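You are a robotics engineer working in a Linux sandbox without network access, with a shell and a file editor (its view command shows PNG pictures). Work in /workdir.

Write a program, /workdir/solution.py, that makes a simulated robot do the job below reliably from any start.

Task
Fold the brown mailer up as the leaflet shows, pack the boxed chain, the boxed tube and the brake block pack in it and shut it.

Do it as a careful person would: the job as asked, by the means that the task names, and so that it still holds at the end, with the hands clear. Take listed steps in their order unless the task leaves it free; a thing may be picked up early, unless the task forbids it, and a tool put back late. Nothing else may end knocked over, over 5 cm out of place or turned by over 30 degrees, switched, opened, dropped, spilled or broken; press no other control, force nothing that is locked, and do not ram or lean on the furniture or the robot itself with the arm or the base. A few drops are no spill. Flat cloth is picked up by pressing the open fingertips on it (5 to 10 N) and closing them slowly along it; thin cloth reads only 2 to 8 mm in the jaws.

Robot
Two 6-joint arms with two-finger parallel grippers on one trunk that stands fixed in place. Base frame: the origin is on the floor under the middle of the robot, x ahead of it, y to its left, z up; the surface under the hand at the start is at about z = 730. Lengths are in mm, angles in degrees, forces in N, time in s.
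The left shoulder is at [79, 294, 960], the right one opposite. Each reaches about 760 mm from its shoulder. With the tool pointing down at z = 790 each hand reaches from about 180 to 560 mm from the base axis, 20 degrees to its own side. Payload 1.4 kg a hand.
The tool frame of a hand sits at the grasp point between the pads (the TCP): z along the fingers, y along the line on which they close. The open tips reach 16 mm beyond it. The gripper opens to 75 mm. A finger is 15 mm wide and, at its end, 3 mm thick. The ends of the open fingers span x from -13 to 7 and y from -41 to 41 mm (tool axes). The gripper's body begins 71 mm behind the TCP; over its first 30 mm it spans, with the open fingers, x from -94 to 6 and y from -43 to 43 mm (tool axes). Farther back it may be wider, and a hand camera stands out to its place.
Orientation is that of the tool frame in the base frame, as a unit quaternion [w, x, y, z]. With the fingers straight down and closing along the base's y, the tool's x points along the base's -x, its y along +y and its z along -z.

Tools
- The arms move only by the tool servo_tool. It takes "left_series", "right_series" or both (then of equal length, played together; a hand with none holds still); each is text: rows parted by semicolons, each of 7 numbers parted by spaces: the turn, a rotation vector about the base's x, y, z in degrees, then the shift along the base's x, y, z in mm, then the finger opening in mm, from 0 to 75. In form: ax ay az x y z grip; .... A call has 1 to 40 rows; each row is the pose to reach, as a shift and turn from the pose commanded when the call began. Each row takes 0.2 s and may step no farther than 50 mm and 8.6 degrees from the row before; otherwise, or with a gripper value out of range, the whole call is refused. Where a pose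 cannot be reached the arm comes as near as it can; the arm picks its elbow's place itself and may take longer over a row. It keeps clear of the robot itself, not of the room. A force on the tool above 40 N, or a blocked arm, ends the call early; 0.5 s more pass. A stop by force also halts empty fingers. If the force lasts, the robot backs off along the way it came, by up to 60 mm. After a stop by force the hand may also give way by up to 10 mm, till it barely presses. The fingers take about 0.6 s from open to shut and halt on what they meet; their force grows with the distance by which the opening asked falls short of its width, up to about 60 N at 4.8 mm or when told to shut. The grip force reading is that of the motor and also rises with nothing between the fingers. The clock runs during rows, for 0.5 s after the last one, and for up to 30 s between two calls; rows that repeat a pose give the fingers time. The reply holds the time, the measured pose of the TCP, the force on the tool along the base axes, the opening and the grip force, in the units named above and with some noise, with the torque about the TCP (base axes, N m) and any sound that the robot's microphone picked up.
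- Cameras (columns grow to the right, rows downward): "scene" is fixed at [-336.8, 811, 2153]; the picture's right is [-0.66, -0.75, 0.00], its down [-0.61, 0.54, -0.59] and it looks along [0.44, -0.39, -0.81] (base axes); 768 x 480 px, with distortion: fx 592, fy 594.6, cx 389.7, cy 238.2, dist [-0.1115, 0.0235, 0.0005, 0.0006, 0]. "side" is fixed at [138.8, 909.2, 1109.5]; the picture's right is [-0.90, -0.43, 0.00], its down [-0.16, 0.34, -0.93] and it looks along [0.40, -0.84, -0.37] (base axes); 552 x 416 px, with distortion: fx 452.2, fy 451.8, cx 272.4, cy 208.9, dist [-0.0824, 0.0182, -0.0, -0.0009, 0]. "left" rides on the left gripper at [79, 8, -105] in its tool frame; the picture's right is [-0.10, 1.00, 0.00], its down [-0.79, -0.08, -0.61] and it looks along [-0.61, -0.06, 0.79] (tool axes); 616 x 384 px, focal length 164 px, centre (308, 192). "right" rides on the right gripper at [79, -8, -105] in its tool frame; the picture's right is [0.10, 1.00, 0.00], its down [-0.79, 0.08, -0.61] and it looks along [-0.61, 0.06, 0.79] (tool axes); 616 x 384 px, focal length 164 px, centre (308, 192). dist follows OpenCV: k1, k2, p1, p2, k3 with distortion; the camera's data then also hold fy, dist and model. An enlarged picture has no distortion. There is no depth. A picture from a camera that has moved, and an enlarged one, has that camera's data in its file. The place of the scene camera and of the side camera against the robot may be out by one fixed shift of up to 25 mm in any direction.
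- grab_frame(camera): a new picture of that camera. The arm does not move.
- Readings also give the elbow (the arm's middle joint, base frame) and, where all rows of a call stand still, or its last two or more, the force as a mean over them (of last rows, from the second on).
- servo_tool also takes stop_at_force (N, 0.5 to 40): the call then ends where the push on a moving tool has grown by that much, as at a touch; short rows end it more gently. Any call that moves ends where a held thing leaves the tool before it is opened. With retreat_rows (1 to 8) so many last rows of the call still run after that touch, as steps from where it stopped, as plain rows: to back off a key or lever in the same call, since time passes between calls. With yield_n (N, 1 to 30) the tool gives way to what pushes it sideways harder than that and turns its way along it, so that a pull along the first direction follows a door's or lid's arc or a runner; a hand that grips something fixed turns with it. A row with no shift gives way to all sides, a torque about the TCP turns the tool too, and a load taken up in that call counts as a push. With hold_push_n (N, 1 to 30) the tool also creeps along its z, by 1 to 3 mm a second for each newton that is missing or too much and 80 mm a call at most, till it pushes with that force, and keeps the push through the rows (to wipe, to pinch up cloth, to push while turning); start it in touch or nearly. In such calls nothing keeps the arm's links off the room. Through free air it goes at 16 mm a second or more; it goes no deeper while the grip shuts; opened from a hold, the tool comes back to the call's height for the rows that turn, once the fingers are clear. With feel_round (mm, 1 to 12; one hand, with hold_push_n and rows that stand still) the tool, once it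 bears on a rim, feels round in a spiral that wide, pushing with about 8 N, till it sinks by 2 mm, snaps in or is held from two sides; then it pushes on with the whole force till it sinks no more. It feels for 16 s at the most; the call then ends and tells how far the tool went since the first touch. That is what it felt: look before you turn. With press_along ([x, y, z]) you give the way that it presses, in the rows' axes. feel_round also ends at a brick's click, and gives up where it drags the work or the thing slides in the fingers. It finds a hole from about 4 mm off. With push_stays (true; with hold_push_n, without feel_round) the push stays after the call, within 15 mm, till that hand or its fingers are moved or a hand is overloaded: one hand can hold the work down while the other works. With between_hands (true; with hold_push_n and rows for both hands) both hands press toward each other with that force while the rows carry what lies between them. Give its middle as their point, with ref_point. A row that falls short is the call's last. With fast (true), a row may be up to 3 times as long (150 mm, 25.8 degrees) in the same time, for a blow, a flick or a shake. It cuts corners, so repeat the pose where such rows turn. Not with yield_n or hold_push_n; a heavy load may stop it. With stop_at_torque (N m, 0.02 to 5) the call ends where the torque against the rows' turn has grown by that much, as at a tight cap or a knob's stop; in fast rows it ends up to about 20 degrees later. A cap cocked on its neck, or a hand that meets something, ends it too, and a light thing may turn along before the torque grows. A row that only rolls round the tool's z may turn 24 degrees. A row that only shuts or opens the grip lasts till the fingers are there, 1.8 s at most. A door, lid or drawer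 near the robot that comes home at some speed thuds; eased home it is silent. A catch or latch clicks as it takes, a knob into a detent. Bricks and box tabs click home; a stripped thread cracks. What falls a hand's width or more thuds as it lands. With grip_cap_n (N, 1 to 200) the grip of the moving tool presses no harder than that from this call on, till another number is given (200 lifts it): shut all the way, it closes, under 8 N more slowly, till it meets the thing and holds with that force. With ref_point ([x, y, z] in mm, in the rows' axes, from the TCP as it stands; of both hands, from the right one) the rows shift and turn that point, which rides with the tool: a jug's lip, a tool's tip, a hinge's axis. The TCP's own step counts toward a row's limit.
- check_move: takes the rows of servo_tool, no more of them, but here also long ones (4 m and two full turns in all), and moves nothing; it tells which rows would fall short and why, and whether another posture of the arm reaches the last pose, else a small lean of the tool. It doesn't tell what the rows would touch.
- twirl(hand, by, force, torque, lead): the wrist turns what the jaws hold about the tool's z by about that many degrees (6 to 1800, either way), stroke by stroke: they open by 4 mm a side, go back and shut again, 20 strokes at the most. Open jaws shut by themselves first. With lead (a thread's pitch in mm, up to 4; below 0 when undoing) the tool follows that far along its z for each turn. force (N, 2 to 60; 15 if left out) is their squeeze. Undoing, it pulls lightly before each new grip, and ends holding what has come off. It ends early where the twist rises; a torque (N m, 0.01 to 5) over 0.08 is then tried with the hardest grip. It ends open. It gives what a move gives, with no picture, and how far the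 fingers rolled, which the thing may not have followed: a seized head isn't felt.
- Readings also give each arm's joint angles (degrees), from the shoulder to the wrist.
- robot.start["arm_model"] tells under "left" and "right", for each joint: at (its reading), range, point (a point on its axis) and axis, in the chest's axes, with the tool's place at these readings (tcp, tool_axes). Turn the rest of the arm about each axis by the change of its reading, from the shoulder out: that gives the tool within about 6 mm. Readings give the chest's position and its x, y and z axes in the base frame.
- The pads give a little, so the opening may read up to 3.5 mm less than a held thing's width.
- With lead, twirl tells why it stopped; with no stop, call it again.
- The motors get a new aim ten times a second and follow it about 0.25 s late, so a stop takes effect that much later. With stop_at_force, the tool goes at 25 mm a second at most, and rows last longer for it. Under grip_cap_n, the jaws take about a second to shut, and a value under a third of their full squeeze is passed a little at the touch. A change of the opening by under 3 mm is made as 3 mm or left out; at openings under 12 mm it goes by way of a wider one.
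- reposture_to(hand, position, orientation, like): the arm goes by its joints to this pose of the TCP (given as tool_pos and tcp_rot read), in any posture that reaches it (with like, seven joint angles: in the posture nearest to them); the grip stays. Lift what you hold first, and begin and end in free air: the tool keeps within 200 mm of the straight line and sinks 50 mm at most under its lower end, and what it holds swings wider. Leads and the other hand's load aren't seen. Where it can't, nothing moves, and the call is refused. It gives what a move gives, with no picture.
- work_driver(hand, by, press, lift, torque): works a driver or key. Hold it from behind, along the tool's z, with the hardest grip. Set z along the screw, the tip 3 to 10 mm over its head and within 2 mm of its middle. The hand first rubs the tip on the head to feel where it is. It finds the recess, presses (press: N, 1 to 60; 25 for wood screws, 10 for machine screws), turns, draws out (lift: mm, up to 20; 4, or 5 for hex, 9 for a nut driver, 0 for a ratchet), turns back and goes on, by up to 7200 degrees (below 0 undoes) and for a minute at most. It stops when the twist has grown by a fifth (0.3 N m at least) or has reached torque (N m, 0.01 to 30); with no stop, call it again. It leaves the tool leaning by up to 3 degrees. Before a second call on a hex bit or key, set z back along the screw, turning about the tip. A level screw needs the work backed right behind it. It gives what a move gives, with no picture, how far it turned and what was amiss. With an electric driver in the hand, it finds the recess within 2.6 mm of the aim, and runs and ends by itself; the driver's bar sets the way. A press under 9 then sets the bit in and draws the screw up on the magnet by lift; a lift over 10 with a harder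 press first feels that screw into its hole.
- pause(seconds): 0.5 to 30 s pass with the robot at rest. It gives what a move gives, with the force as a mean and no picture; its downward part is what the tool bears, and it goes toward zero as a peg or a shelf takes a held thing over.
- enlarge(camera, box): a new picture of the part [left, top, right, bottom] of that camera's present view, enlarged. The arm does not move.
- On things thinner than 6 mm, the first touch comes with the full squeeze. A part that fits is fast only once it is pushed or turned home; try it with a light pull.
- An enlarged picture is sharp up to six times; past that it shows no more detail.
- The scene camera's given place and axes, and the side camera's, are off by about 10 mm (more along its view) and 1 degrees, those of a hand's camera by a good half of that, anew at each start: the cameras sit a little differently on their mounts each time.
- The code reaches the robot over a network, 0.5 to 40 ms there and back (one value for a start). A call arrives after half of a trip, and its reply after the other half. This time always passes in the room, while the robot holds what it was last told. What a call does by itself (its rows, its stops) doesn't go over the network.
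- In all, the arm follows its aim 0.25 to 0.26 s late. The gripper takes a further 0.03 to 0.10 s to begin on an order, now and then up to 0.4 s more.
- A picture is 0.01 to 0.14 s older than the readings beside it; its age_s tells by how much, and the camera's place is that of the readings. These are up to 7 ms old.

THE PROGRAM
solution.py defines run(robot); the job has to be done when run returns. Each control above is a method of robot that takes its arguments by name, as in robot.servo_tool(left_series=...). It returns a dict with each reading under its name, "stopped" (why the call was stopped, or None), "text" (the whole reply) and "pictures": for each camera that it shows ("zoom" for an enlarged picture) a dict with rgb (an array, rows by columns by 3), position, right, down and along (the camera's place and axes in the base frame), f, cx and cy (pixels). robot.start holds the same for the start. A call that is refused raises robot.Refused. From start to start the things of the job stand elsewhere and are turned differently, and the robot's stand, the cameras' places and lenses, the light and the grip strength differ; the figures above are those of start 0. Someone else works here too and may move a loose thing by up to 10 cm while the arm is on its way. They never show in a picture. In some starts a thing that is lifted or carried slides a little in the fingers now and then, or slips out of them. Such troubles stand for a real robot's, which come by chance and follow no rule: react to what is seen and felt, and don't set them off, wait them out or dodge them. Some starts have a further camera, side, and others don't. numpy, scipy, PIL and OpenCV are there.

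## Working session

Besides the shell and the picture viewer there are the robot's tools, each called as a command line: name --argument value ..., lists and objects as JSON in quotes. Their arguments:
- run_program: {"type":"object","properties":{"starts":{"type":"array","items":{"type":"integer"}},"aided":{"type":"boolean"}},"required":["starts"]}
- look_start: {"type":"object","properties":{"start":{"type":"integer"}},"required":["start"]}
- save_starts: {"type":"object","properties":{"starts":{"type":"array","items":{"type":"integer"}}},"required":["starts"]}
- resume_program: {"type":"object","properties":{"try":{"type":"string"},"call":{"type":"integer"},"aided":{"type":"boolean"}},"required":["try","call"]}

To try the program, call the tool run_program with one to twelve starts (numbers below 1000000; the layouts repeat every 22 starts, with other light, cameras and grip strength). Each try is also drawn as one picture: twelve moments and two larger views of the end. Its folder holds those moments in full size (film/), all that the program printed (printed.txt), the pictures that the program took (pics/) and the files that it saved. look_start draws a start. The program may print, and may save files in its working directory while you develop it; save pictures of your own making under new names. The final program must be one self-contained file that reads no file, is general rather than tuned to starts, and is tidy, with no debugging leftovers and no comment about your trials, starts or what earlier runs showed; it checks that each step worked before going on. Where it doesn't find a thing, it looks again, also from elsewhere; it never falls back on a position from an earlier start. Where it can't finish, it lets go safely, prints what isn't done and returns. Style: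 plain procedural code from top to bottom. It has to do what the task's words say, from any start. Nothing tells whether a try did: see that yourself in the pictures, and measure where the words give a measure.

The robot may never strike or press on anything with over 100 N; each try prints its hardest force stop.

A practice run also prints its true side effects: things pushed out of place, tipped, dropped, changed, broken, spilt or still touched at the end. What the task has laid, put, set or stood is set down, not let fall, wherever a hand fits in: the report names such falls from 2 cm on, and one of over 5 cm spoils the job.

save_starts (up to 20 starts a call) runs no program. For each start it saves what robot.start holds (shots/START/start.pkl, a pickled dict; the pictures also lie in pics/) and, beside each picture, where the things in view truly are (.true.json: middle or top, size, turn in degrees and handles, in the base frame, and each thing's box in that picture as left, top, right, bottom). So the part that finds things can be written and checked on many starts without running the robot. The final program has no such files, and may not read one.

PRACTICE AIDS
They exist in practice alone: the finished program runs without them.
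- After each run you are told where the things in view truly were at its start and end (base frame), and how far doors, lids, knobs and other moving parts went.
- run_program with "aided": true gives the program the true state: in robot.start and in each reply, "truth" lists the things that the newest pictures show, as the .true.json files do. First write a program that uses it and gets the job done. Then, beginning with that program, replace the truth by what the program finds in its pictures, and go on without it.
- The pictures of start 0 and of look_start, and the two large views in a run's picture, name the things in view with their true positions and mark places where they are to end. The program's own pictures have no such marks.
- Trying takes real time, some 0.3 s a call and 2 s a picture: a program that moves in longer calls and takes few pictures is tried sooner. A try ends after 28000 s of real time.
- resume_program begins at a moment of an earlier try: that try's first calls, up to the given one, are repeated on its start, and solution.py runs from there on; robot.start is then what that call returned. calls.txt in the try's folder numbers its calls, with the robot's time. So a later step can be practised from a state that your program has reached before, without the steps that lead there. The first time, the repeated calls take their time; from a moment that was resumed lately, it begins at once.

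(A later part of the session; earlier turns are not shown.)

```bash
cd /workdir; cat src/a_base.py src/b_arm.py src/c_blank.py
```

```text
import re

import numpy as np
import cv2
from scipy.ndimage import gaussian_filter1d
from scipy.optimize import least_squares
from scipy.spatial.transform import Rotation

HANDS = ("left", "right")
TABLE = 730.0
TIP = np.array([0.0, 0.0, 16.0])
UP = np.array([0.0, 0.0, 1.0])
S = {}


def vec(*a):
    return np.array(a, float)


def unit(a):
    return np.asarray(a, float) / np.linalg.norm(a)


def turn(axis, degrees):
    return Rotation.from_rotvec(unit(axis) * np.radians(degrees)).as_matrix()


def rotvec(R):
    return np.degrees(Rotation.from_matrix(R).as_rotvec())


def from_rotvec(degrees):
    return Rotation.from_rotvec(np.radians(degrees)).as_matrix()


def frame(p, R=np.eye(3)):
    T = np.eye(4)
    T[:3, :3], T[:3, 3] = R, p
    return T


def inv(T):
    return frame(-T[:3, :3].T @ T[:3, 3], T[:3, :3].T)


def apply(T, points):
    return np.asarray(points, float) @ T[:3, :3].T + T[:3, 3]


def axes(z, x):
    """Tool axes with the fingers along z and the camera's side toward x."""
    z = unit(z)
    y = unit(np.cross(z, x))
    return np.column_stack([np.cross(y, z), y, z])


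def between(A, B, s):
    R = from_rotvec(s * rotvec(B[:3, :3] @ A[:3, :3].T)) @ A[:3, :3]
    return frame(A[:3, 3] + s * (B[:3, 3] - A[:3, 3]), R)


def sin(degrees):
    return np.sin(np.radians(degrees))


def cos(degrees):
    return np.cos(np.radians(degrees))
# ---------------------------------------------------------------- the arms
# Every pose is that of the point between the fingertips. S["x"] holds all that is estimated from pictures:
# each arm's errors (6 joints, 6 of the camera's mount, 3 of its foot), the mailer's place and its folds.
PART = {"left": slice(0, 15), "right": slice(15, 30), "box": slice(30, 33), "folds": slice(33, 49),
        "play": slice(49, 55)}
STIFFNESS = np.array([300.0, 300.0, 300.0, 12.0, 11.0, 10.0])
SQUARE = np.array([0.0, 0.0, 90.0, 90.0, 90.0, 0.0])
WRIST_LAG = np.array([0.0, 0.0, 0.0, 0.13, 0.13, 0.13])


def arm_chain(model, chest):
    keep = [0, 1, 3, 4, 5, 6]
    chain = {key: np.array(model[key], float)[keep] for key in ("at", "range", "point", "axis")}
    chain["point"] = chain["point"] + chest
    R = Rotation.from_matrix(np.array(model["tool_axes"], float).T).as_matrix()
    chain["tip"] = frame(np.array(model["tcp"]) + chest, R) @ frame(TIP)
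    chain["cross"] = [np.cross(np.eye(3), unit(a)) for a in chain["axis"]]
    tip, points, directions = forward(chain, SQUARE)
    chain["knots"] = [*points[:4], vec(*points[5, :2], points[4, 2])]
    chain["wrist"] = apply(inv(tip), chain["knots"][4])
    chain["sense"] = np.sign(directions.sum(1))
    return chain


def forward(chain, q):
    """The fingertips' pose at joint angles q, with each joint's point and axis."""
    R, p = np.eye(3), np.zeros(3)
    points, directions = [], []
    for K, point, axis, a in zip(chain["cross"], chain["point"], chain["axis"], np.radians(q - chain["at"])):
        points.append(R @ point + p)
        directions.append(R @ axis)
        R = R @ (np.eye(3) + np.sin(a) * K + (1 - np.cos(a)) * K @ K)
        p = points[-1] - R @ point
    return frame(p, R) @ chain["tip"], np.array(points), np.array(directions)


def inverse(chain, T):
    """Joint angles for a pose, or an array of poses, and how far each lies out of the arm's stretch (mm)."""
    foot, shoulder, elbow, knuckle, wrist = chain["knots"]
    upper, lower = np.linalg.norm(elbow - shoulder), np.linalg.norm(knuckle - elbow)
    x, z = T[..., :3, 0], T[..., :3, 2]
    centre = T[..., :3, 3] + T[..., :3, :3] @ chain["wrist"] - foot
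    swing = np.arctan2(centre[..., 1], centre[..., 0])

    def split(v):
        """A vector's part in the arm's plane, as a complex number, and its part across."""
        flat = (v[..., 0] + 1j * v[..., 1]) * np.exp(-1j * swing)
        return flat.real + 1j * v[..., 2], flat.imag

    (z_in, z_across), (x_in, x_across) = split(z), split(x)
    way = np.exp(1j * np.angle(z_in))
    span = split(centre)[0] - complex(*(shoulder - foot)[::2]) - (knuckle - wrist)[2] * way
    length = np.clip(np.abs(span), 30, upper + lower - 0.01)
    first = np.angle(span) + np.arccos((upper ** 2 + length ** 2 - lower ** 2) / (2 * upper * length))
    second = np.angle((span - upper * np.exp(1j * first)) / complex(*(knuckle - elbow)[::2]))
    x_in = x_in / way
    roll = np.arctan2(x_in.real * z_across - x_across * np.abs(z_in), -x_in.imag)
    turns = [swing, np.pi / 2 - first, first - np.pi / 2 - second, second - np.angle(1j * way),
             np.arcsin(z_across.clip(-1, 1)), roll]
    return SQUARE + chain["sense"] * np.degrees(np.stack(turns, -1)), np.abs(np.abs(span) - length)


def real(hand, q, x=None):
    """Where the fingertips truly are when the motors read q."""
    error = (S["x"] if x is None else x)[PART[hand]]
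    return frame(error[12:]) @ forward(S[hand]["chain"], q + error[:6])[0]


def motors(hand, T):
    """Motor angles for true poses, and the degrees left to the nearest joint end (below 0: out of reach)."""
    chain, error = S[hand]["chain"], S["x"][PART[hand]]
    q, short = inverse(chain, frame(-error[12:]) @ np.asarray(T))
    q = q - error[:6]
    low, high = chain["range"].T.copy()
    low[2], high[2] = 32, 162
    return q, np.minimum(q - low, high - q).min(-1) - short


def pushing(hand, T, force, at=(0, 0, 0)):
    """The pose to aim at so that the soft joints leave the hand at T, exerting this force at a point of it."""
    q, _ = motors(hand, T)
    tip, points, directions = forward(S[hand]["chain"], q + S["x"][PART[hand]][:6])
    torque = np.cross(directions, apply(tip, at) - points) @ force / 1000
    return real(hand, q + np.degrees(torque / STIFFNESS))


def note(reply):
    """Keep the newest readings."""
    for hand in HANDS:
        if hand + "_tool_pos" in reply:
            w, x, y, z = reply[hand + "_tcp_rot"]
            told = frame(reply[hand + "_tool_pos"], Rotation.from_quat([x, y, z, w]).as_matrix()) @ frame(TIP)
            arm = S[hand]
            arm["joints"] = inverse(arm["chain"], told)[0]
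            arm["force"] = np.array(reply[hand + "_force"], float)
            arm["squeeze"] = reply[hand + "_grasp_force"]
            arm["width"] = reply[hand + "_width"]
    return reply


def pose(hand):
    return real(hand, S[hand]["joints"])


def aim(hand):
    return real(hand, S[hand]["sent"])


def begin(robot):
    arm = [2.5] * 6 + [5.0] * 3 + [0.5] * 3 + [5.0, 5.0, 3.0]
    S.clear()
    S.update(robot=robot, x=np.zeros(55), doubt=np.diag(np.r_[arm, arm, np.zeros(25)] ** 2))
    for hand in HANDS:
        S[hand] = {"chain": arm_chain(robot.start["arm_model"][hand], np.array(robot.start["chest position"]))}
    note(robot.start)
    for hand in HANDS:
        S[hand].update(sent=S[hand]["joints"], grip=S[hand]["width"])


def play(rows, **options):
    """Send rows of (pose, opening) for one hand or both; tells why the arm stopped, if it did."""
    first, count = 0, len(next(iter(rows.values())))
    while first < count:
        series, ends = {}, {}
        for hand, poses in rows.items():
            chain, poses = S[hand]["chain"], poses[first:first + 40]
            start = forward(chain, S[hand]["sent"])[0] @ frame(-TIP)
            path, room = motors(hand, [T for T, _ in poses])
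            if room.min() < 0:
                return f"the {hand} hand does not reach {poses[room.argmin()][0][:3, 3].round()} {path[room.argmin()].round()}"
            path, lines = [S[hand]["sent"], *path, path[-1]], [np.zeros(7)]
            for i, (_, grip) in enumerate(poses):
                lead = WRIST_LAG * (path[i + 2] - path[i]) / 0.4 if i + 3 < len(path) else 0
                tcp = forward(chain, path[i + 1] + lead)[0] @ frame(-TIP)
                lines.append([*rotvec(tcp[:3, :3] @ start[:3, :3].T), *(tcp[:3, 3] - start[:3, 3]), grip])
            if (np.linalg.norm(np.diff(lines, axis=0)[:, :6].reshape(-1, 2, 3), axis=2) > [8.4, 49]).any():
                series["fast"] = True
            series[hand + "_series"] = ";".join(" ".join(f"{n:.3f}" for n in line) for line in lines[1:])
            ends[hand] = (path[-1], grip)
        reply = note(S["robot"].servo_tool(**series, **options))
        why = reply["stopped"] or next((reply[key] for key in reply if "out of reach" in key), None)
        for hand, (q, grip) in ends.items():
            S[hand].update(sent=S[hand]["joints"] if why else q, grip=grip)
        slipped = re.search(r"row (\d+).*left the tool", str(why))
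        if why and not (slipped and not S.get("carrying")):
            return why
        first += max(int(slipped[1]) - 1, 1) if slipped else 40
    return None


def rows_through(hand, poses, speed, grip=None, rest=0):
    grip = S[hand]["grip"] if grip is None else grip
    rows, A = [], aim(hand)
    for B in poses:
        way = np.linalg.norm(B[:3, 3] - A[:3, 3]) / (0.2 * speed)
        swing = np.linalg.norm(rotvec(B[:3, :3] @ A[:3, :3].T)) / np.clip(speed / 15, 2.0, 6.0)
        n = max(1, int(np.ceil(max(way, swing) - 1e-6)))
        rows += [(between(A, B, (i + 1) / n), grip) for i in range(n)]
        A = B
    return rows + [(A, grip)] * rest


def move(hand, poses, speed=150, grip=None, rest=0, **options):
    why = play({hand: rows_through(hand, poses, speed, grip, rest)}, **options)
    if why:
        raise RuntimeError(why)


def place(hand, poses, **options):
    """Move, and make up for what the joints' friction leaves of the way."""
    move(hand, poses, rest=3, **options)
    move(hand, [poses[-1] @ inv(pose(hand)) @ aim(hand)], rest=1)


def travel(hand, T, height=170, grip=None):
    """Go to a pose by the joints, passing at this height above the table."""
    def above(A):
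        q = motors(hand, A)[0]
        while real(hand, q)[2, 3] < TABLE + height:
            q = q - [0, 1, 0, 0, 0, 0]
        return q
    ends = []
    for A in (aim(hand), T):
        lifts = [frame(z * UP) @ A for z in np.linspace(0, max(TABLE + height - A[2, 3], 0), 8)]
        q, room = motors(hand, lifts)
        keep = max(1, np.argmin(np.r_[room > 1, False]))
        ends.append([*q[:keep], above(lifts[keep - 1])])
    knots = np.array(ends[0] + ends[1][::-1])
    way = np.r_[0, np.cumsum(np.abs(np.diff(knots, axis=0) / [5, 5, 7, 9, 10, 14]).max(1))]
    steps = np.linspace(0, way[-1], int(way[-1]) + 3)[1:]
    path = np.column_stack([np.interp(steps, way, column) for column in knots.T])
    why = play({hand: [(real(hand, q), S[hand]["grip"] if grip is None else grip) for q in path]})
    if why:
        raise RuntimeError(why)
# ---------------------------------------------------------------- the mailer's shape
# Flat coordinates: u along its length, v toward the lid, and the card's middle at height 0.
HALF_CARD = 1.5


def cut_pattern():
    """Each panel's parent, a point on its crease, the way it leads from there, and its outline."""
    def both(half):
        return half + [(-u, v) for u, v in half[::-1]]
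    panels = {
        "base": (None, (0, 0), (0, 1), both([(98.3, -59), (98.3, 59)])),
        "front wall": ("base", (0, -59), (0, -1), both([(95, -59), (95, -120.5)])),
        "back wall": ("base", (0, 59), (0, 1), both([(95, 59), (95, 120)])),
        "lid": ("back wall", (0, 120), (0, 1), both([(87.4, 120), (87.4, 234.3)])),
        "tuck flap": ("lid", (0, 234.3), (0, 1), both([(82.3, 234.3), (82.3, 268), (75.5, 282), (62, 288.5)]))}
    ear = [(95, 62), (146.5, 62), (150, 65.5), (150, 102), (126, 116), (95, 118)]
    wing = [(87.4, 122.5), (97, 124), (108, 131), (120, 143.5), (139, 172), (139, 210), (87.4, 227)]
    for side, s in (("left", -1), ("right", 1)):
        for name, parent, crease, outline in (
                ("front ear", "front wall", 95, [(u, -v) for u, v in ear]),
                ("back ear", "back wall", 95, ear),
                ("outer wall", "base", 98.3, [(98.3, -60), (159.3, -60.5), (159.3, 60.5), (98.3, 60)]),
                ("wall top", side + " outer wall", 159.3, [(159.3, -56), (166, -56), (166, 56), (159.3, 56)]),
                ("inner wall", side + " wall top", 166, [(166, -56), (225.3, -53.5), (225.3, 53.5), (166, 56)]),
                ("lid wing", "lid", 87.4, wing)):
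            panels[f"{side} {name}"] = (parent, (s * crease, 0), (s, 0), [(s * u, v) for u, v in outline])
    return {name: (parent, vec(*point, 0), vec(*way, 0), np.array(outline, float))
            for name, (parent, point, way, outline) in panels.items()}


PANELS = cut_pattern()
FOLDS = list(PANELS)[1:]
EDGE, CREASE, SLOT = range(3)


def blank_lines():
    """Short pieces of every cut edge, crease and slot: panel, kind, both ends and the way out of the panel."""
    lines = []

    def add(panel, kind, a, b, out, heights=(HALF_CARD, -HALF_CARD)):
        count = max(1, round(np.linalg.norm(b - a) / 28))
        for i in range(count):
            for z in heights:
                ends = [vec(*(a + (b - a) * (i + s) / count), z) for s in (0.08, 0.92)]
                lines.append((panel, kind, ends, vec(*out[:2], 0)))

    for i, (name, (parent, point, way, outline)) in enumerate(PANELS.items()):
        for a, b in zip(outline, np.roll(outline, -1, 0)):
            creases = [other for other, (above, p, w, _) in PANELS.items() if above and name in (other, above)
                       and abs((a - p[:2]) @ w[:2]) + abs((b - p[:2]) @ w[:2]) < 0.1]
            out = unit([b[1] - a[1], a[0] - b[0]])
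            if name in creases:
                add(i, CREASE, a, b, way)
            elif not creases and np.linalg.norm(b - a) > 14:
                add(i, EDGE, a, b, out * np.sign(out @ (a - outline.mean(0))))
    for u in (-92, 92):
        for v in (-31, 31):
            add(0, SLOT, vec(u, v - 11), vec(u, v + 11), vec(1, 0), [HALF_CARD])
            for end in (-12.5, 12.5):
                add(0, EDGE, vec(u - 1.5, v + end), vec(u + 1.5, v + end), vec(0, -np.sign(end)), [HALF_CARD])
    return [np.array(column) for column in zip(*lines)]


LINE_PANEL, LINE_KIND, LINE_ENDS, LINE_OUT = blank_lines()


def box_frame(x=None):
    """The middle of the mailer's base, on the table."""
    px, py, yaw = (S["x"] if x is None else x)[PART["box"]]
    return frame([px, py, TABLE], turn(UP, yaw))


def fold(name):
    return S["x"][PART["folds"]][FOLDS.index(name)]


def hinge(name, degrees):
    _, point, way, _ = PANELS[name]
    return frame(point, turn(np.cross(way, UP), degrees)) @ frame(-point)


def panel_frames(x=None):
    """For each panel, the transform that takes its flat coordinates to where it is."""
    x = S["x"] if x is None else x
    frames = {"base": box_frame(x) @ frame(HALF_CARD * UP)}
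    for name, degrees in zip(FOLDS, x[PART["folds"]]):
        frames[name] = frames[PANELS[name][0]] @ hinge(name, degrees)
    return frames


def expect(what, value, spread):
    """Start the estimate of a fold, or of the mailer's place, afresh; with no value, from where it was."""
    where = np.arange(55)[PART[what]] if what in PART else [PART["folds"].start + FOLDS.index(what)]
    if value is not None:
        S["x"][where] = value
    S["doubt"][where, :] = 0
    S["doubt"][:, where] = 0
    S["doubt"][where, where] = np.square(spread)


def hidden(points, eye, frames):
    """Which of the points lie behind a panel, seen from the eye."""
    behind = np.zeros(len(points), bool)
    for name, F in frames.items():
        outline, local, source = PANELS[name][3], apply(inv(F), points), apply(inv(F), eye)
        crosses = local[:, 2] * source[2] < 0
        share = local[:, 2:] / np.where(crosses, local[:, 2] - source[2], 1)[:, None]
        hit = (local + share * (source - local))[:, None, :2] - outline
        side = np.roll(outline, -1, 0) - outline
        area = side[:, 0] * hit[..., 1] - side[:, 1] * hit[..., 0]
        behind |= crosses & ((area > 0).all(1) | (area < 0).all(1))
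    return behind
```

```bash
cd /workdir; cat src/d_see.py src/e_crease.py src/f_walls.py
```

```text
# ---------------------------------------------------------------- seeing with the hands' cameras
WIDE = [98, 0, 518, 262]
APEX = vec(6.0, 2.0, 0.0)


def told_camera(picture):
    R = np.column_stack([picture["right"], picture["down"], picture["along"]])
    return frame(picture["position"], Rotation.from_matrix(R).as_matrix())


def photo(hand, box=WIDE):
    picture = dict(S["robot"].enlarge(camera=hand, box=box)["pictures"]["zoom"])
    q = S[hand]["joints"]
    picture.update(hand=hand, joints=q, width=S[hand]["width"],
                   mount=inv(forward(S[hand]["chain"], q)[0]) @ told_camera(picture))
    return picture


def mount(picture, x):
    error = x[PART[picture["hand"]]]
    return frame(error[6:9]) @ picture["mount"] @ frame(0, from_rotvec(error[9:12]))


def camera(picture, x=None):
    x = S["x"] if x is None else x
    slack = x[PART["play"]]
    return real(picture["hand"], picture["joints"], x) @ frame(slack[:3], from_rotvec(slack[3:])) @ mount(picture, x)


def project(picture, C, points):
    local = apply(inv(C), points)
    ray = local[..., :2] / np.maximum(local[..., 2:], 1.0)
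    k = picture.get("dist", [0, 0])
    r2 = np.minimum((ray ** 2).sum(-1, keepdims=True), 1.5)
    focal = vec(picture["f"], picture.get("fy", picture["f"]))
    return ray * (1 + k[0] * r2 + k[1] * r2 ** 2) * focal + [picture["cx"] - 0.5, picture["cy"] - 0.5]


def sample(image, pixels):
    grid = pixels.astype(np.float32).reshape(-1, pixels.shape[-2], 2)
    values = cv2.remap(image, grid[..., 0], grid[..., 1], cv2.INTER_LINEAR, borderValue=[np.nan] * 4)
    return values.reshape(pixels.shape[:-1] + image.shape[2:])


def root(doubt):
    """Columns that span the doubt, each one standard deviation long."""
    size, ways = np.linalg.eigh(doubt)
    return ways[:, size > 1e-6] * np.sqrt(size[size > 1e-6])


def see_fingertips(hand):
    """Learn how the camera sits on its mount from where the open fingers' ends show."""
    picture = photo(hand, [231, 125, 385, 221])
    red = cv2.GaussianBlur(picture["rgb"][..., 0], (0, 0), 0.8)
    dark = (red < (np.percentile(red[-60:], 10) + np.median(red[:200])) / 2).astype(np.uint8)
    _, labels, stats, _ = cv2.connectedComponentsWithStats(cv2.morphologyEx(dark, cv2.MORPH_OPEN, np.ones((7, 7))))
    tips = np.array([(APEX + [0, picture["width"] / 2, 0]) * [1, s, 1] for s in (-1, 1)])
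    expected = project(picture, mount(picture, S["x"]), tips)
    across = unit(expected[1] - expected[0])
    seen = []
    for label in 1 + np.argsort(-stats[1:, cv2.CC_STAT_AREA])[:2]:
        pixels = np.argwhere(labels == label)[:, ::-1]
        height = pixels @ [across[1], -across[0]]
        end = pixels[height > height.max() - 5].mean(0)
        seen.append(end + 2.5 * vec(across[1], -across[0]))
    if len(seen) < 2:
        return False
    seen = np.array(sorted(seen, key=lambda p: p[0]))
    L = root(S["doubt"])
    fit = least_squares(lambda z: np.r_[(project(picture, mount(picture, S["x"] + L @ z), tips) - seen).ravel(), z],
                        np.zeros(L.shape[1]))
    if fit.cost > 12:
        return False
    S.update(x=S["x"] + L @ fit.x, doubt=L @ np.linalg.inv(fit.jac.T @ fit.jac) @ L.T)
    return True


def card_image(picture):
    """Brightness and redness, as logarithms; blank where a wide patch is neither card nor wood."""
    logs = np.log(picture["rgb"].astype(np.float32) + 4)
    r, g, b = np.moveaxis(cv2.blur(logs, (3, 3)), 2, 0)
    brown = (r - b > 0.2) & (r - b < 1.15) & (r - g > 0.02) & (r - g < 0.55)
    brown &= g > np.median(g[brown]) - 0.95 if brown.any() else False
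    other = cv2.morphologyEx((~brown).astype(np.uint8), cv2.MORPH_OPEN, np.ones((9, 9)))
    image = np.dstack([logs[..., 1], 3 * (r - g)])
    image[cv2.dilate(other, np.ones((7, 7))) > 0] = np.nan
    return image


def finger_shadow(picture, x):
    """Where the hand's own fingers stand in its picture."""
    covered = np.zeros(picture["rgb"].shape[:2], np.uint8)
    for s in (-1, 1):
        corners = [(px, s * (picture["width"] / 2 + py), pz) for pz, back, thick in ((2, -8, 5), (-45, -47, 17))
                   for px in (7, back) for py in (-1.5, thick)]
        pixels = project(picture, mount(picture, x), np.array(corners))
        cv2.fillConvexPoly(covered, cv2.convexHull(pixels.round().astype(np.int32)), 1)
    return covered > 0


def line_points(x, flat):
    F = np.array(list(panel_frames(x).values()))[LINE_PANEL]
    return np.einsum("nij,n...j->n...i", F[:, :3, :3], flat) + F[:, None, :3, 3]


def line_peaks(picture, image, x, reach):
    """For each line in view, the likeliest places across it (pixels from where x has it) and how clear they are."""
    C, middle = camera(picture, x), LINE_ENDS.mean(1, keepdims=True)
    points = line_points(x, np.concatenate([LINE_ENDS, middle, middle + LINE_OUT[:, None]], 1))
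    pixels = project(picture, C, points)
    along = pixels[:, 1] - pixels[:, 0]
    length = np.linalg.norm(along, axis=1)
    normal = along[:, ::-1] * [1, -1] / np.maximum(length, 1e-6)[:, None]
    depth = apply(inv(C), points[:, 2])[:, 2]
    bent = np.abs(np.r_[0, x[PART["folds"]]])[LINE_PANEL] > 25
    band = (LINE_KIND == SLOT) | (LINE_KIND == CREASE) & ~bent
    scale = np.where(band, np.abs(((pixels[:, 3] - pixels[:, 2]) * normal).sum(1)), picture["f"] / np.maximum(depth, 1))
    covered = hidden(points[:, :2].reshape(-1, 3), C[:3, 3], panel_frames(x)).reshape(-1, 2).any(1)
    double = band & (np.abs(middle[:, 0, 0]) > 150)
    use = np.flatnonzero(~covered & ~double & (depth > 40) & (scale > 0.3) & (length > 2)
                         & ~np.isnan(sample(image, pixels[:, :3])).any((1, 2)))
    if len(use) < 8:
        return None
    band, scale = band[use], scale[use]
    step = np.where(band, 0.6 * scale, 0.6)
    offsets = step[:, None] * np.arange(-reach - 10, reach + 11)
    grid = (pixels[use, 0, None, None] + np.linspace(0, 1, 16)[:, None, None] * along[use, None, None]
            + offsets[:, None, :, None] * normal[use, None, None])
    profile = sample(image, grid).mean(1)
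    ridge = gaussian_filter1d(profile[..., 0] - np.nanmean(profile[..., 0], 1, keepdims=True), 3.5, 1, order=2, truncate=3.5)
    edge = np.linalg.norm(gaussian_filter1d(profile, 1.3, 1, order=1, truncate=3), axis=-1)
    response = np.nan_to_num(np.where(band[:, None], ridge / 0.0012, edge / 0.012))
    response[LINE_KIND[use] == SLOT] /= 4
    before, here, after = response[:, :-2], response[:, 1:-1], response[:, 2:]
    peaks = np.where((here > before) & (here >= after) & (here > 0) & (before * after != 0), here, 0)
    places = offsets[:, 1:-1] + step[:, None] * 0.5 * (before - after) / np.minimum(before - 2 * here + after, -1e-6)
    best = np.argsort(-peaks, 1)[:, :6]
    clear = np.take_along_axis(peaks, best, 1) ** 3
    noise = np.hypot(0.4, scale * np.where((LINE_KIND[use] == CREASE) & ~band, 1.3, 0.45))
    return use, normal[use], np.take_along_axis(places, best, 1).clip(-999, 999), clear / (1 + clear), noise


def best_match(A, z0, places, clear, noise, tries, blur):
    """The parameters that put the most lines on peaks; lines move by A per unit of the parameters."""
    z = z0 + np.random.default_rng(0).normal(size=(tries, len(z0))) * np.linspace(0, 1.3, tries)[:, None]
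    sway = np.linalg.norm(A, axis=1)
    for share in [*np.geomspace(blur, 0.02, 12), 0, 0, 0]:
        spread = np.hypot(noise, share * sway)
        miss = places - ((z - z0) @ A.T)[..., None]
        like = clear * np.exp(-0.5 * (miss / spread[:, None]) ** 2)
        total = like.sum(-1) + 1e-12
        weight = total / (total + 0.1) / spread ** 2
        goal = (like * places).sum(-1) / total + A @ z0
        normal = A.T * weight[:, None] @ A + np.eye(len(z0))
        z = np.linalg.solve(normal, ((weight * goal) @ A)[..., None])[..., 0]
    best = np.argmax(np.log(total + 0.1).sum(1) - 0.5 * (z ** 2).sum(1))
    return z[best], normal[best], total[best] / (total[best] + 0.1)


def fit_mailer(picture):
    """Bring the estimates into line with a picture; tells how well each line in view matched (None: no fit)."""
    expect("play", 0, [0.8, 0.8, 0.6, 0.25, 0.25, 0.2])
    image = card_image(picture)
    image[finger_shadow(picture, S["x"])] = np.nan
    L = root(S["doubt"])
    z = np.zeros(L.shape[1])

    def middles(x):
        return project(picture, camera(picture, x), line_points(x, LINE_ENDS.mean(1, keepdims=True))[:, 0])

    for reach, tries, blur in ((55, 120, 0.4), (20, 1, 0.1), (8, 1, 0.03)):
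        x = S["x"] + L @ z
        found = line_peaks(picture, image, x, reach)
        if found is None:
            return None
        use, normal, places, clear, noise = found
        now = middles(x)
        A = np.array([((middles(x + 0.01 * column) - now)[use] * normal).sum(1) / 0.01 for column in L.T]).T
        z, sure, matched = best_match(A, z, places, clear, noise, tries, blur)
    match = np.full(len(LINE_KIND), np.nan)
    match[use] = matched
    S["tried"] = (S["x"] + L @ z, match)
    if matched.sum() < 12 or matched.mean() < 0.4:
        return None
    S.update(x=S["x"] + L @ z, doubt=L @ np.linalg.inv(sure) @ L.T)
    return match
# ---------------------------------------------------------------- creasing flaps with one hand
def crease_frame(name, s):
    """On a crease, s from the blank's middle line: y leads out along the flat flap, z out of its parent."""
    parent, point, way, _ = PANELS[name]
    return panel_frames()[parent] @ frame(point + s * np.abs(way[[1, 0, 2]]), np.column_stack([np.cross(way, UP), way, UP]))


def flap_length(name):
    _, point, way, outline = PANELS[name]
    return ((outline - point[:2]) @ way[:2]).max()


def across(C, flip, y, z, lean, shift=0.0):
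    """Jaws across a crease, leaning outward; their middle lies shift outward of the point y, z."""
    return C @ frame([0, y, z], turn([1, 0, 0], -lean)) @ frame([0, shift, 0], axes(-UP, [flip, 0, 0]))


def press_inner(hand, T, flip, width, force):
    return pushing(hand, T, -force * UP, [0, flip * width / 2, 0])


def pinch(hand, name, s, flip, roll, force, hold):
    C, angle, length = crease_frame(name, s), fold(name), flap_length(name)
    edge = length * cos(angle) + HALF_CARD * sin(angle)
    T = across(C, flip, -min(71.5 - edge, 18), 1.0, 3.5, 37.5)
    travel(hand, frame((25 + length * sin(angle)) * UP) @ T, 100, 75)
    place(hand, [frame(4 * UP) @ T])
    move(hand, [T, frame(-1.5 * UP) @ T] + [press_inner(hand, T, flip, 75, k * force) for k in (0.4, 1)], speed=90, rest=1)
    move(hand, [], rest=1, grip=0, grip_cap_n=10); st('shut',hand)
    width = S[hand]["width"]
    gap = width - edge
    if gap > 2:
        rows = []
        for k in np.linspace(0, 1, int(roll / 6) + 1)[1:]:
            less = max(gap - 3, 0) * k
            T = across(C, flip, -gap + (gap - 4) * k, 1.0, 3.5 - roll * k, (width - less) / 2)
            rows.append((press_inner(hand, T, flip, width - less, force), width - 3.2 - 3.1 * int(less / 3.1 + 0.3)))
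        must(play({hand: rows}, grip_cap_n=200)); st('rolled',hand)
        wait(hold); st('held',hand)
    T = pose(hand)
    move(hand, [frame(4 * UP) @ T @ frame([0, -flip * 4, 0]), frame(30 * UP) @ T @ frame([0, -flip * 6, 0])], grip=75,
         grip_cap_n=200)


def grab(hand, name, s, flip, lean):
    """Get the outer finger under a raised flap and take it by its faces; tells how far from the crease."""
    C, angle, length = crease_frame(name, s), fold(name), flap_length(name)
    edge = length * vec(cos(angle), sin(angle)) + 2.5 * vec(sin(angle), -cos(angle))
    up = vec(sin(lean), cos(lean))
    depth = min(22, (apply(C, [0, *edge])[2] - TABLE - 3) / cos(lean))
    under = edge - depth * up
    travel(hand, across(C, flip, *(under + [8, 0] + 45 * up), lean, -18), 100, 36)
    place(hand, [across(C, flip, *(under + [k, 0]), lean, -18) for k in (8, 0)], speed=100)
    held = across(C, flip, *((length - depth) * up), lean)
    rows = [(between(across(C, flip, *under, lean, -w / 2), held, k), w) for w, k in ((28, 0), (20, 0), (14, 0.2), (9, 0.6))]
    must(play({hand: rows + [(held, 9)] * 2})); move(hand, [], grip=0, rest=1); st('grab',hand)
    return length - depth


def overfold(hand, name, s, flip, angle, hold, lean=22):
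    C, inside = crease_frame(name, s), flap_length(name) - 7
    def T(k, width):
        return across(C, flip, -inside, 1.0, -3 - (lean - 3) * k, width / 2)
    def pressed(k, width):
        return press_inner(hand, T(k, width), flip, width, 15), width
    out = frame(12 * C[:3, 1])
    travel(hand, frame(70 * UP) @ out @ T(0, 75), 100, 75)
    place(hand, [frame(8 * UP) @ out @ T(0, 75), frame(4 * UP) @ T(0, 75)], speed=100); st('placed',hand)
    must(play({hand: [(T(0, 75), 75), (frame(-1.5 * UP) @ T(0, 75), 75), (frame(-3 * UP) @ T(0, 75), 75), pressed(0, 75)]})); st('pressed',hand)
    last = (inside * sin(angle) + HALF_CARD * (1 + cos(angle))) / sin(angle - lean)
    must(play({hand: [pressed(k, 75) for k in np.linspace(0, 1, 9)]})); st('leaned',hand)
    rows = [pressed(1, w) for w in np.linspace(75, last, 12)]
    must(play({hand: rows + rows[-1:]})); st('over',hand); snap('over',apply(C,[0,-20,25]),70)
    wait(hold)
    must(play({hand: rows[::-2] + rows[:1] + [(frame(z * UP + y * C[:3, 1]) @ T(k, 75), 75) for y, z, k in ((0, 0, 1), (0, 4, 1), (5, 12, 0.8), (10, 35, 0.6), (10, 70, 0.4))]})); st('free',hand)


def faces(C, flip, angle, reach, tilt=0.0):
    """Holding a flap by its faces, at this reach from its crease."""
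    return across(C, flip, reach * cos(angle), reach * sin(angle), 90 - angle) @ frame(0, turn([0, 1, 0], tilt))


def take(hand, T, opening=30, back=45):
    travel(hand, T @ frame([0, 0, -back]), 110, opening)
    place(hand, [T])
    move(hand, [], grip=0, rest=1); st('take',hand)
    return S[hand]["width"] > 1


def release(hand, opening=30, back=45):
    move(hand, [], grip=opening, rest=1)
    move(hand, [aim(hand) @ frame([0, 0, -back])])


def bend(hand, name, s, flip, lean, top, hold):
    C, reach = crease_frame(name, s), grab(hand, name, s, flip, lean)
    move(hand, [faces(C, flip, a, reach) for a in np.linspace(90 - lean, top, 10)], rest=1); st('bent',hand)
    wait(hold)
    move(hand, [faces(C, flip, a, reach) for a in np.linspace(top, 0.6 * top + 3, 6)], rest=1)
    release(hand)
    expect(name, 0.58 * top, 8)


def ear_grip(name, angle, flip, reach=38, tilt=0):
    """Holding an ear of a raised wall from its top edge."""
    C = crease_frame(name, 100 * np.sign(PANELS[name][3][0, 1]))
    return C @ frame(0, turn([1, 0, 0], angle)) @ frame([0, reach, 0], axes([-np.sign(C[2, 0]), 0, 0], [0, flip, 0]))


def roomiest(hand, choices, poses):
    rooms = [motors(hand, poses(choice))[1].min() for choice in choices]
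    log('room', round(max(rooms)), choices[np.argmax(rooms)])
    return choices[np.argmax(rooms)]


def turn_ear(hand, name, top, hold):
    angles = np.linspace(fold(name), top, 14)
    flip = roomiest(hand, (1, -1), lambda f: [ear_grip(name, a, f) for a in angles])
    take(hand, ear_grip(name, angles[0], flip))
    move(hand, [ear_grip(name, a, flip) for a in angles], rest=1); st('ear',hand)
    wait(hold)
    move(hand, [ear_grip(name, a, flip) for a in np.linspace(top, 0.6 * top + 3, 6)], rest=1)
    release(hand)
    expect(name, 0.6 * top, 8)


def carry(hand, goal):
    here, there = box_frame(), frame([*goal[:2], TABLE], turn(UP, goal[2]))
    middle = frame([0, 60, 0])
    shifts = [between(here @ middle, there @ middle, k) @ inv(here @ middle) for k in np.linspace(0, 1, 9)]
    def poses(choice):
        s, flip, tilt = choice
        return [shift @ faces(crease_frame("front wall", s), flip, fold("front wall"), 38, tilt) for shift in shifts]
    path = poses(roomiest(hand, [(s, f, t) for s in (-45, 45) for f in (1, -1) for t in (0, -20, 20)], poses))
    take(hand, path[0])
    move(hand, [frame(5 * UP) @ T for T in path], speed=100)
    place(hand, path[-1:])
    release(hand)
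    expect("box", goal, [8, 8, 3])


def tip_over(hand, side, angle, hold):
    """Tip the blank by its front wall, so that the table bends the flaps on that side."""
    s, B = (-1 if side == "left" else 1), box_frame()
    angles = np.linspace(0, angle, 12)
    pivot = B @ frame([s * 98.3, 0, HALF_CARD])
    def poses(choice):
        u, flip, tilt = choice
        C = crease_frame("front wall", -s * u)
        return [faces(C, flip, fold("front wall"), 36, tilt * s * flip)] + [
            pivot @ frame(0, turn([0, s, 0], a)) @ inv(pivot) @ faces(C, flip, 90, 36, tilt * s * flip) for a in angles]
    path = poses(roomiest(hand, [(0, f, -20) for f in (1, -1)], poses))
    take(hand, path[0])
    move(hand, path, rest=1); st('tipped',hand); snap('tip',apply(B,[0,50,60]),220)
    wait(hold)
    move(hand, path[::-1], rest=1)
    release(hand)
    expect(side + " outer wall", 0.5 * angle, 8)
    expect(side + " lid wing", 0.3 * angle, 10)
# ---------------------------------------------------------------- putting the walls together
def beside(s, u, v, z, tilt, lean=0.0, shift=0.0):
    """Jaws across the wall on side s, tilted to the front and leaning outward; their middle lies shift outward of u."""
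    R = turn([0, s, 0], lean) @ turn([1, 0, 0], tilt) @ axes(-UP, [0, -1, 0])
    return box_frame() @ frame([s * u, v, z], R) @ frame([0, -s * shift, 0])


def side_point(outer, top, reach):
    """Where the inner wall's outer face is, at this reach from its crease: distance from the middle and height."""
    way = outer + top
    return (vec(98.3, HALF_CARD) + 61 * vec(cos(outer), sin(outer)) + 6.7 * vec(cos(way - top / 2), sin(way - top / 2))
            + reach * vec(cos(way), sin(way)) + HALF_CARD * vec(sin(way), -cos(way)))


def roll_rows(s, outer, tilt, v=-10, reach=40):
    """One finger wraps the side flap over the ears, while the other comes down outside it."""
    rows = []
    for a, top in zip(np.r_[np.linspace(outer, 90, 12), [90] * 20], np.r_[np.linspace(6, 45, 12), np.linspace(51, 172, 20)]):
        u, z = side_point(a, top, reach)
        u -= 3 * np.clip((190 - a - top) / 40, 0, 1)
        width = np.clip(100 + np.interp(top, [110, 140, 172], [25, 6, 1]) - u, 0, 60)
        rows.append((beside(s, u, v, z, tilt, np.interp(a + top, [50, 110], [22, 0]), width / 2), width))
    return rows
```

```bash
cd /workdir; cat src/z_dev.py exp/common.py exp/e11.py exp/e17.py tools/build.py tools/l.sh
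```

```text
# ---------------------------------------------------------------- dev helpers
import pickle, time, traceback
from PIL import Image
np.set_printoptions(precision=1, suppress=True, linewidth=200)
DEV = dict(n=0, calls=[], truth={}, t0=time.time(), simt=0)


def log(*a):
    with open("log.txt", "a") as f:
        print(f"[{DEV.get('base', 0) + len(DEV['calls'])} {DEV['simt']:.0f}s]", *a, file=f)


def remember():
    n = DEV.get('base', 0) + len(DEV['calls'])
    DEV.setdefault('states', {})[n] = pickle.dumps((n, {k: v for k, v in S.items() if k != 'robot'}))


class Spy:
    def __init__(self, robot):
        self.r = robot; self.start = robot.start; self.Refused = robot.Refused
        self.keep("start", {}, robot.start); DEV['calls'].clear()
        DEV['cams'] = dict(robot.start.get('pictures', {}))
    def keep(self, name, kw, r):
        for t in r.get("truth", []): DEV["truth"][t["name"].replace("brown mailer ", "")] = dict(t, call=len(DEV['calls']) + 1)
        DEV['simt'] = r.get('time', DEV['simt'])
        DEV['last'] = r
        DEV["calls"].append((name, kw, {k: (v if k != "pictures" else {c: {a: b for a, b in p.items() if a != 'rgb'} for c, p in v.items()}) for k, v in r.items()}))
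        if r.get('stopped'): log('STOPPED', r['stopped'])
        for k in r:
            if not (k.startswith(('left_', 'right_', 'chest')) or 'joints allow' in k or k in ('stopped', 'text', 'time', 'truth', 'pictures', 'taken', 'arm_model', 'stops so far') or k.startswith('stopped in')) and name not in ('check_move', 'enlarge', 'start'): log('NOTE', k, r[k])
    def __getattr__(self, name):
        def call(**kw):
            remember()
            r = getattr(self.r, name)(**kw); self.keep(name, kw, r); return r
        return call


def dev_proj(p, X):
    d = np.array(X) - p['position']
    x = d @ p['right'] / (d @ p['along']); y = d @ p['down'] / (d @ p['along'])
    k = p.get('dist', [0] * 5); r2 = x * x + y * y; s = 1 + k[0] * r2 + k[1] * r2 * r2
    return np.array([p['cx'] + p['f'] * x * s, p['cy'] + p.get('fy', p['f']) * y * s]), d @ p['along']


def snap(name, X, half=150, cam='side'):
    if cam not in DEV['cams']:
        DEV['cams'][cam] = S['robot'].grab_frame(camera=cam)['pictures'][cam]
    p = DEV['cams'][cam]; c, d = dev_proj(p, X); H, W = p['rgb'].shape[:2]
    h = min(half * p['f'] / d, H / 2 - 1); w = h * W / H
    c = np.clip(c, [w, h], [W - w, H - h])
    z = S['robot'].enlarge(camera=cam, box=[int(c[0] - w), int(c[1] - h), int(c[0] + w), int(c[1] + h)])
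    Image.fromarray(z['pictures']['zoom']['rgb']).save(f"s{DEV['n']:02d}_{name}.png"); DEV['n'] += 1


def true_box():
    m = DEV['truth']['brown mailer']
    return frame([m['centre'][0], m['centre'][1], TABLE], turn(UP, m['yaw']))


def angles():
    n = len(DEV['calls']); m = DEV['truth'].get('brown mailer')
    if not m: return ''
    ab = lambda k: ''.join(w[0] for w in k.split()).upper() if k != 'lid' else 'LID'
    return f"M{m['centre'][0]:.0f},{m['centre'][1]:.0f},{m['centre'][2]:.0f},{m['yaw']:.0f},t{m.get('tilt')}{'' if m['call']>=n else '?'} " + ' '.join(f"{ab(k)}={t['now']:.0f}" for k, t in sorted(DEV['truth'].items()) if 'now' in t and t['call'] >= n and abs(t['now'])>1.5)


def state(hand, M=np.eye(4), tag=''):
    a = S[hand]; A = inv(M) @ aim(hand); Rd = inv(M) @ pose(hand)
    log(tag, hand[0], 'aim', A[:3, 3], 'read', Rd[:3, 3], 'F', a['force'] @ M[:3, :3], 'w', a['width'], angles())


def mark(name):
    n = DEV.get('base', 0) + len(DEV['calls'])
    log('MARK', name, 'call', n, 'real', round(time.time() - DEV['t0']), angles())
    pickle.dump((n, {k: v for k, v in S.items() if k != 'robot'}), open(f'mark_{name}.pkl', 'wb'))


def resume(robot):
    import base64, zlib
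    n, state = pickle.loads(zlib.decompress(base64.b64decode(RESUME)))
    S.clear(); S.update(state); S['robot'] = robot; DEV['base'] = n


def overlay(picture, x=None, match=None):
    x = S['x'] if x is None else x
    im = picture['rgb'].astype(np.float32); im = np.clip(im * 150 / np.median(im[:200, :, 0]), 0, 255).astype(np.uint8)
    P = project(picture, camera(picture, x), line_points(x, LINE_ENDS))
    for i, p in enumerate(P):
        m = 1 if match is None else match[i]
        if np.isnan(m) or abs(p).max() > 3000: continue
        a, b = p[0] * .75 + p[1] * .25, p[0] * .25 + p[1] * .75
        cv2.line(im, tuple((a * 16).round().astype(int).tolist()), tuple((b * 16).round().astype(int).tolist()), (0, 255, 255) if m > .5 else (255, 0, 0), 1, cv2.LINE_AA, 4)
    return im


def must(why):
    if why: raise RuntimeError(why)


def run(robot):
    spy = Spy(robot)
    try:
        main(spy)
    except Exception:
        log('\n'.join(l for l in traceback.format_exc().splitlines()[3:] if not set(l) <= set(' ~^')))
    finally:
        pickle.dump(DEV['calls'], open('calls.pkl', 'wb'))
        remember(); pickle.dump(DEV['states'], open('states.pkl', 'wb'))
        log('real time', time.time() - DEV['t0'])
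sn,cs=sin,cos
L='left'
def keep_pic(name,p):
    x,m=S.get('tried',(S['x'],None))
    Image.fromarray(overlay(p,x,m)).save(f"s{DEV['n']:02d}_{name}.png"); DEV['n']+=1
def see(hand=L,name=None,box=WIDE):
    p=photo(hand,box); x0,d0=S['x'].copy(),S['doubt'].copy(); m=fit_mailer(p); x,mm=S['tried']
    DEV['k']=DEV.get('k',0)+1
    pickle.dump(dict(p=p,x=x0,doubt=d0,truth=DEV['truth'],chain=S[hand]['chain'],call=len(DEV['calls'])),open(f"look{DEV['k']:03d}.pkl",'wb'))
    log('see',name,m is not None,f'{np.nansum(mm):.0f}/{(~np.isnan(mm)).sum()}',x[30:33],'play',x[49:52],{n:round(a) for n,a in zip(FOLDS,x[33:49]) if abs(a)>1},'|',angles())
    if name: keep_pic(name,p)
    return m
def handsnap(hand, name, box=(208,110,408,235)):
    z = S['robot'].enlarge(camera=hand, box=list(box))
    Image.fromarray(z['pictures']['zoom']['rgb']).save(f"s{DEV['n']:02d}_{name}.png"); DEV['n'] += 1
def st(t,h=L):
    M=box_frame(); T=inv(M)@pose(h); w=S[h]['width']
    log(t,h[0],apply(T,[0,-w/2,0]),apply(T,[0,w/2,0]),'z',np.degrees(np.arcsin(T[:2,2])),'F',S[h]['force']@M[:3,:3],'w',w,'g',S[h]['squeeze'],angles())
def side(name,p=(0,0,30),half=150,cam='side'): snap(name,apply(box_frame(),p),half,cam)
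DOWN=axes(-UP,[-1,0,0])
def rebegin(robot):
    resume(robot); note(robot.start)
def true_fold(n): return DEV['truth'][n]['now']
def view(h=L,name=None,z=110):
    travel(h,box_frame()@frame([0,0,z],axes(-UP,[0,-1,0])),100); move(h,[],rest=1); expect('box',None,[8,8,4]); return see(h,name)
def wait(t): note(S['robot'].pause(seconds=t))
def main(robot):
    begin(robot)
    m=DEV['truth']['brown mailer']; expect('box',[m['centre'][0],m['centre'][1],m['yaw']],[15,15,3])
    c=box_frame()[:3,3]; R=axes(-UP,[0,-1,0])
    move(L,[frame(c+[0,0,150],DOWN)],rest=2,grip=75); log(see_fingertips(L)); see(L)
    for a,b,r,dx,dy in ((0,0,80,0,-40),(0,35,0,0,-40),(0,0,-80,0,40),(0,-35,0,0,40),(35,0,0,80,0),(0,0,0,0,0)):
        move(L,[frame(c+[dx,dy,80],turn([0,1,0],-a)@turn([1,0,0],b)@turn(UP,r)@DOWN)],rest=3); see()
    log(S['x'][:15]); mark('cal')
    for p,f,v,du,da in (((0,0),9,15,40,0),((0,0),9,80,-40,0),((0,0),3,40,40,0),((0,0),20,40,-40,0),((162,0),9,15,0,-12),((162,0),3,40,0,-12),((162,0),20,40,0,12),((0,150),5,30,0,-12),((0,0),3,20,0,-15)):
        M=box_frame(); K=frame([*p,3],R if p[1]<100 else axes([0,.25,-1],[0,-1,0])); G=M@frame([du,0,0],turn(UP,da))
        place(L,[frame(20*UP)@M@K,frame(4*UP)@M@K])
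        move(L,[pushing(L,M@K,-f*UP)],speed=40,rest=1); st(f'press {p,f,v,du,da}')
        move(L,[pushing(L,between(M,G,s)@K,-f*UP) for s in (.5,1)],speed=v,rest=2); st('dragged')
        move(L,[frame(3*UP)@pose(L),frame(15*UP)@pose(L),G@frame([0,0,90],R)],rest=2)
        m=DEV['truth']['brown mailer']; expect('box',[m['centre'][0],m['centre'][1],m['yaw']],[5,5,2]); fit_mailer(photo(L))
        D=inv(M)@box_frame(); log('MOVED',D[:2,3],rotvec(D[:3,:3])[2:],'at finger',apply(D,[*p,0])-[*p,0])
def bflip(name,s,h=L):
    C=crease_frame(name,s); return max((1,-1),key=lambda f:min(motors(h,across(C,f,0,10,l))[1] for l in (3,-25)))
def raise_side(side_,h=L):
    n=side_+' inner wall'; f=bflip(n,0); r=grab(h,n,0,f,30+fold(side_+" outer wall")+fold(side_+" wall top")); C=crease_frame(side_+' outer wall',0)
    def G(ow,top):
        p=61*vec(cs(ow),sn(ow))+6.7*vec(cs(ow+top/2),sn(ow+top/2))+r*vec(cs(ow+top),sn(ow+top)); return across(C,f,*p,90-ow-top)
    move(h,[G(o,t) for o,t in zip(np.linspace(fold(side_+" outer wall"),80,12),np.linspace(60-fold(side_+" outer wall"),42,12))],speed=60,rest=1); st('raised'); side('raised',(0,0,50),170); wait(10); st('held')
    move(h,[G(o,t) for o,t in zip(np.linspace(80,50,6),np.linspace(42,27,6))],rest=1); release(h)
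    expect(side_+' outer wall',45,10); expect(side_+' wall top',12,8); expect(n,14,8)
def main(robot):
    rebegin(robot)
    for s in HANDS:
        tip_over(L,s,65,8); expect(s+' wall top',2,4); expect(s+' inner wall',2,4); expect('back wall',2,4); expect('lid',2,4)
        if s=='right': expect('right back ear',28,10)
        view(name='tipped')
    mark('tipped')
    n='right back ear'; f=bflip(n,84); bend(L,n,84,f,30,115,8); view(); overfold(L,n,84,f,157,12); expect(n,90,8); view(); mark('ears')
    for s in HANDS:
        raise_side(s); view(name='side')
    mark('sides')
import sys,glob,base64,zlib,pickle
parts=sorted(glob.glob('/workdir/src/*.py'))+[a for a in sys.argv[1:] if a.endswith('.py')]
txt='\n\n'.join(open(p).read() for p in parts)
res=None
for a in sys.argv[1:]:
    if '=' in a: txt+='\n'+a+'\n'
    elif ':' in a:
        run,name=a.split(':'); run,_,st=run.partition('_'); d=glob.glob(f'/workdir/runs/{int(run):03d}_start{st or "*"}')[0]
        b=pickle.load(open(f'{d}/states.pkl','rb'))[int(name)] if name.isdigit() else open(f'{d}/mark_{name}.pkl','rb').read(); res=name
        txt+='\nRESUME=%r\n'%base64.b64encode(zlib.compress(b))
        print('resume',d.split('/')[-1],pickle.loads(b)[0])
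txt+='\nRESUME_AT=%r\n'%res
open('/workdir/solution.py','w').write(txt)
compile(txt,'solution.py','exec')
#!/bin/bash
/workdir/tools/last.sh ${1:-3} ${2:-450} ${3:-200} | sed -E 's/ ([lr]) \[.*\] w/ \1 w/; s/play \[[^]]*\] //; s/left /L/g; s/right /R/g; s/(f)ront |(b)ack |(o)uter |(i)nner /\1\2\3\4/g; s/wall top/wt/g; s/wall/w/g; s/ear\x27/e/g; s/\x27//g; s/: /:/g' | cut -c1-250
```

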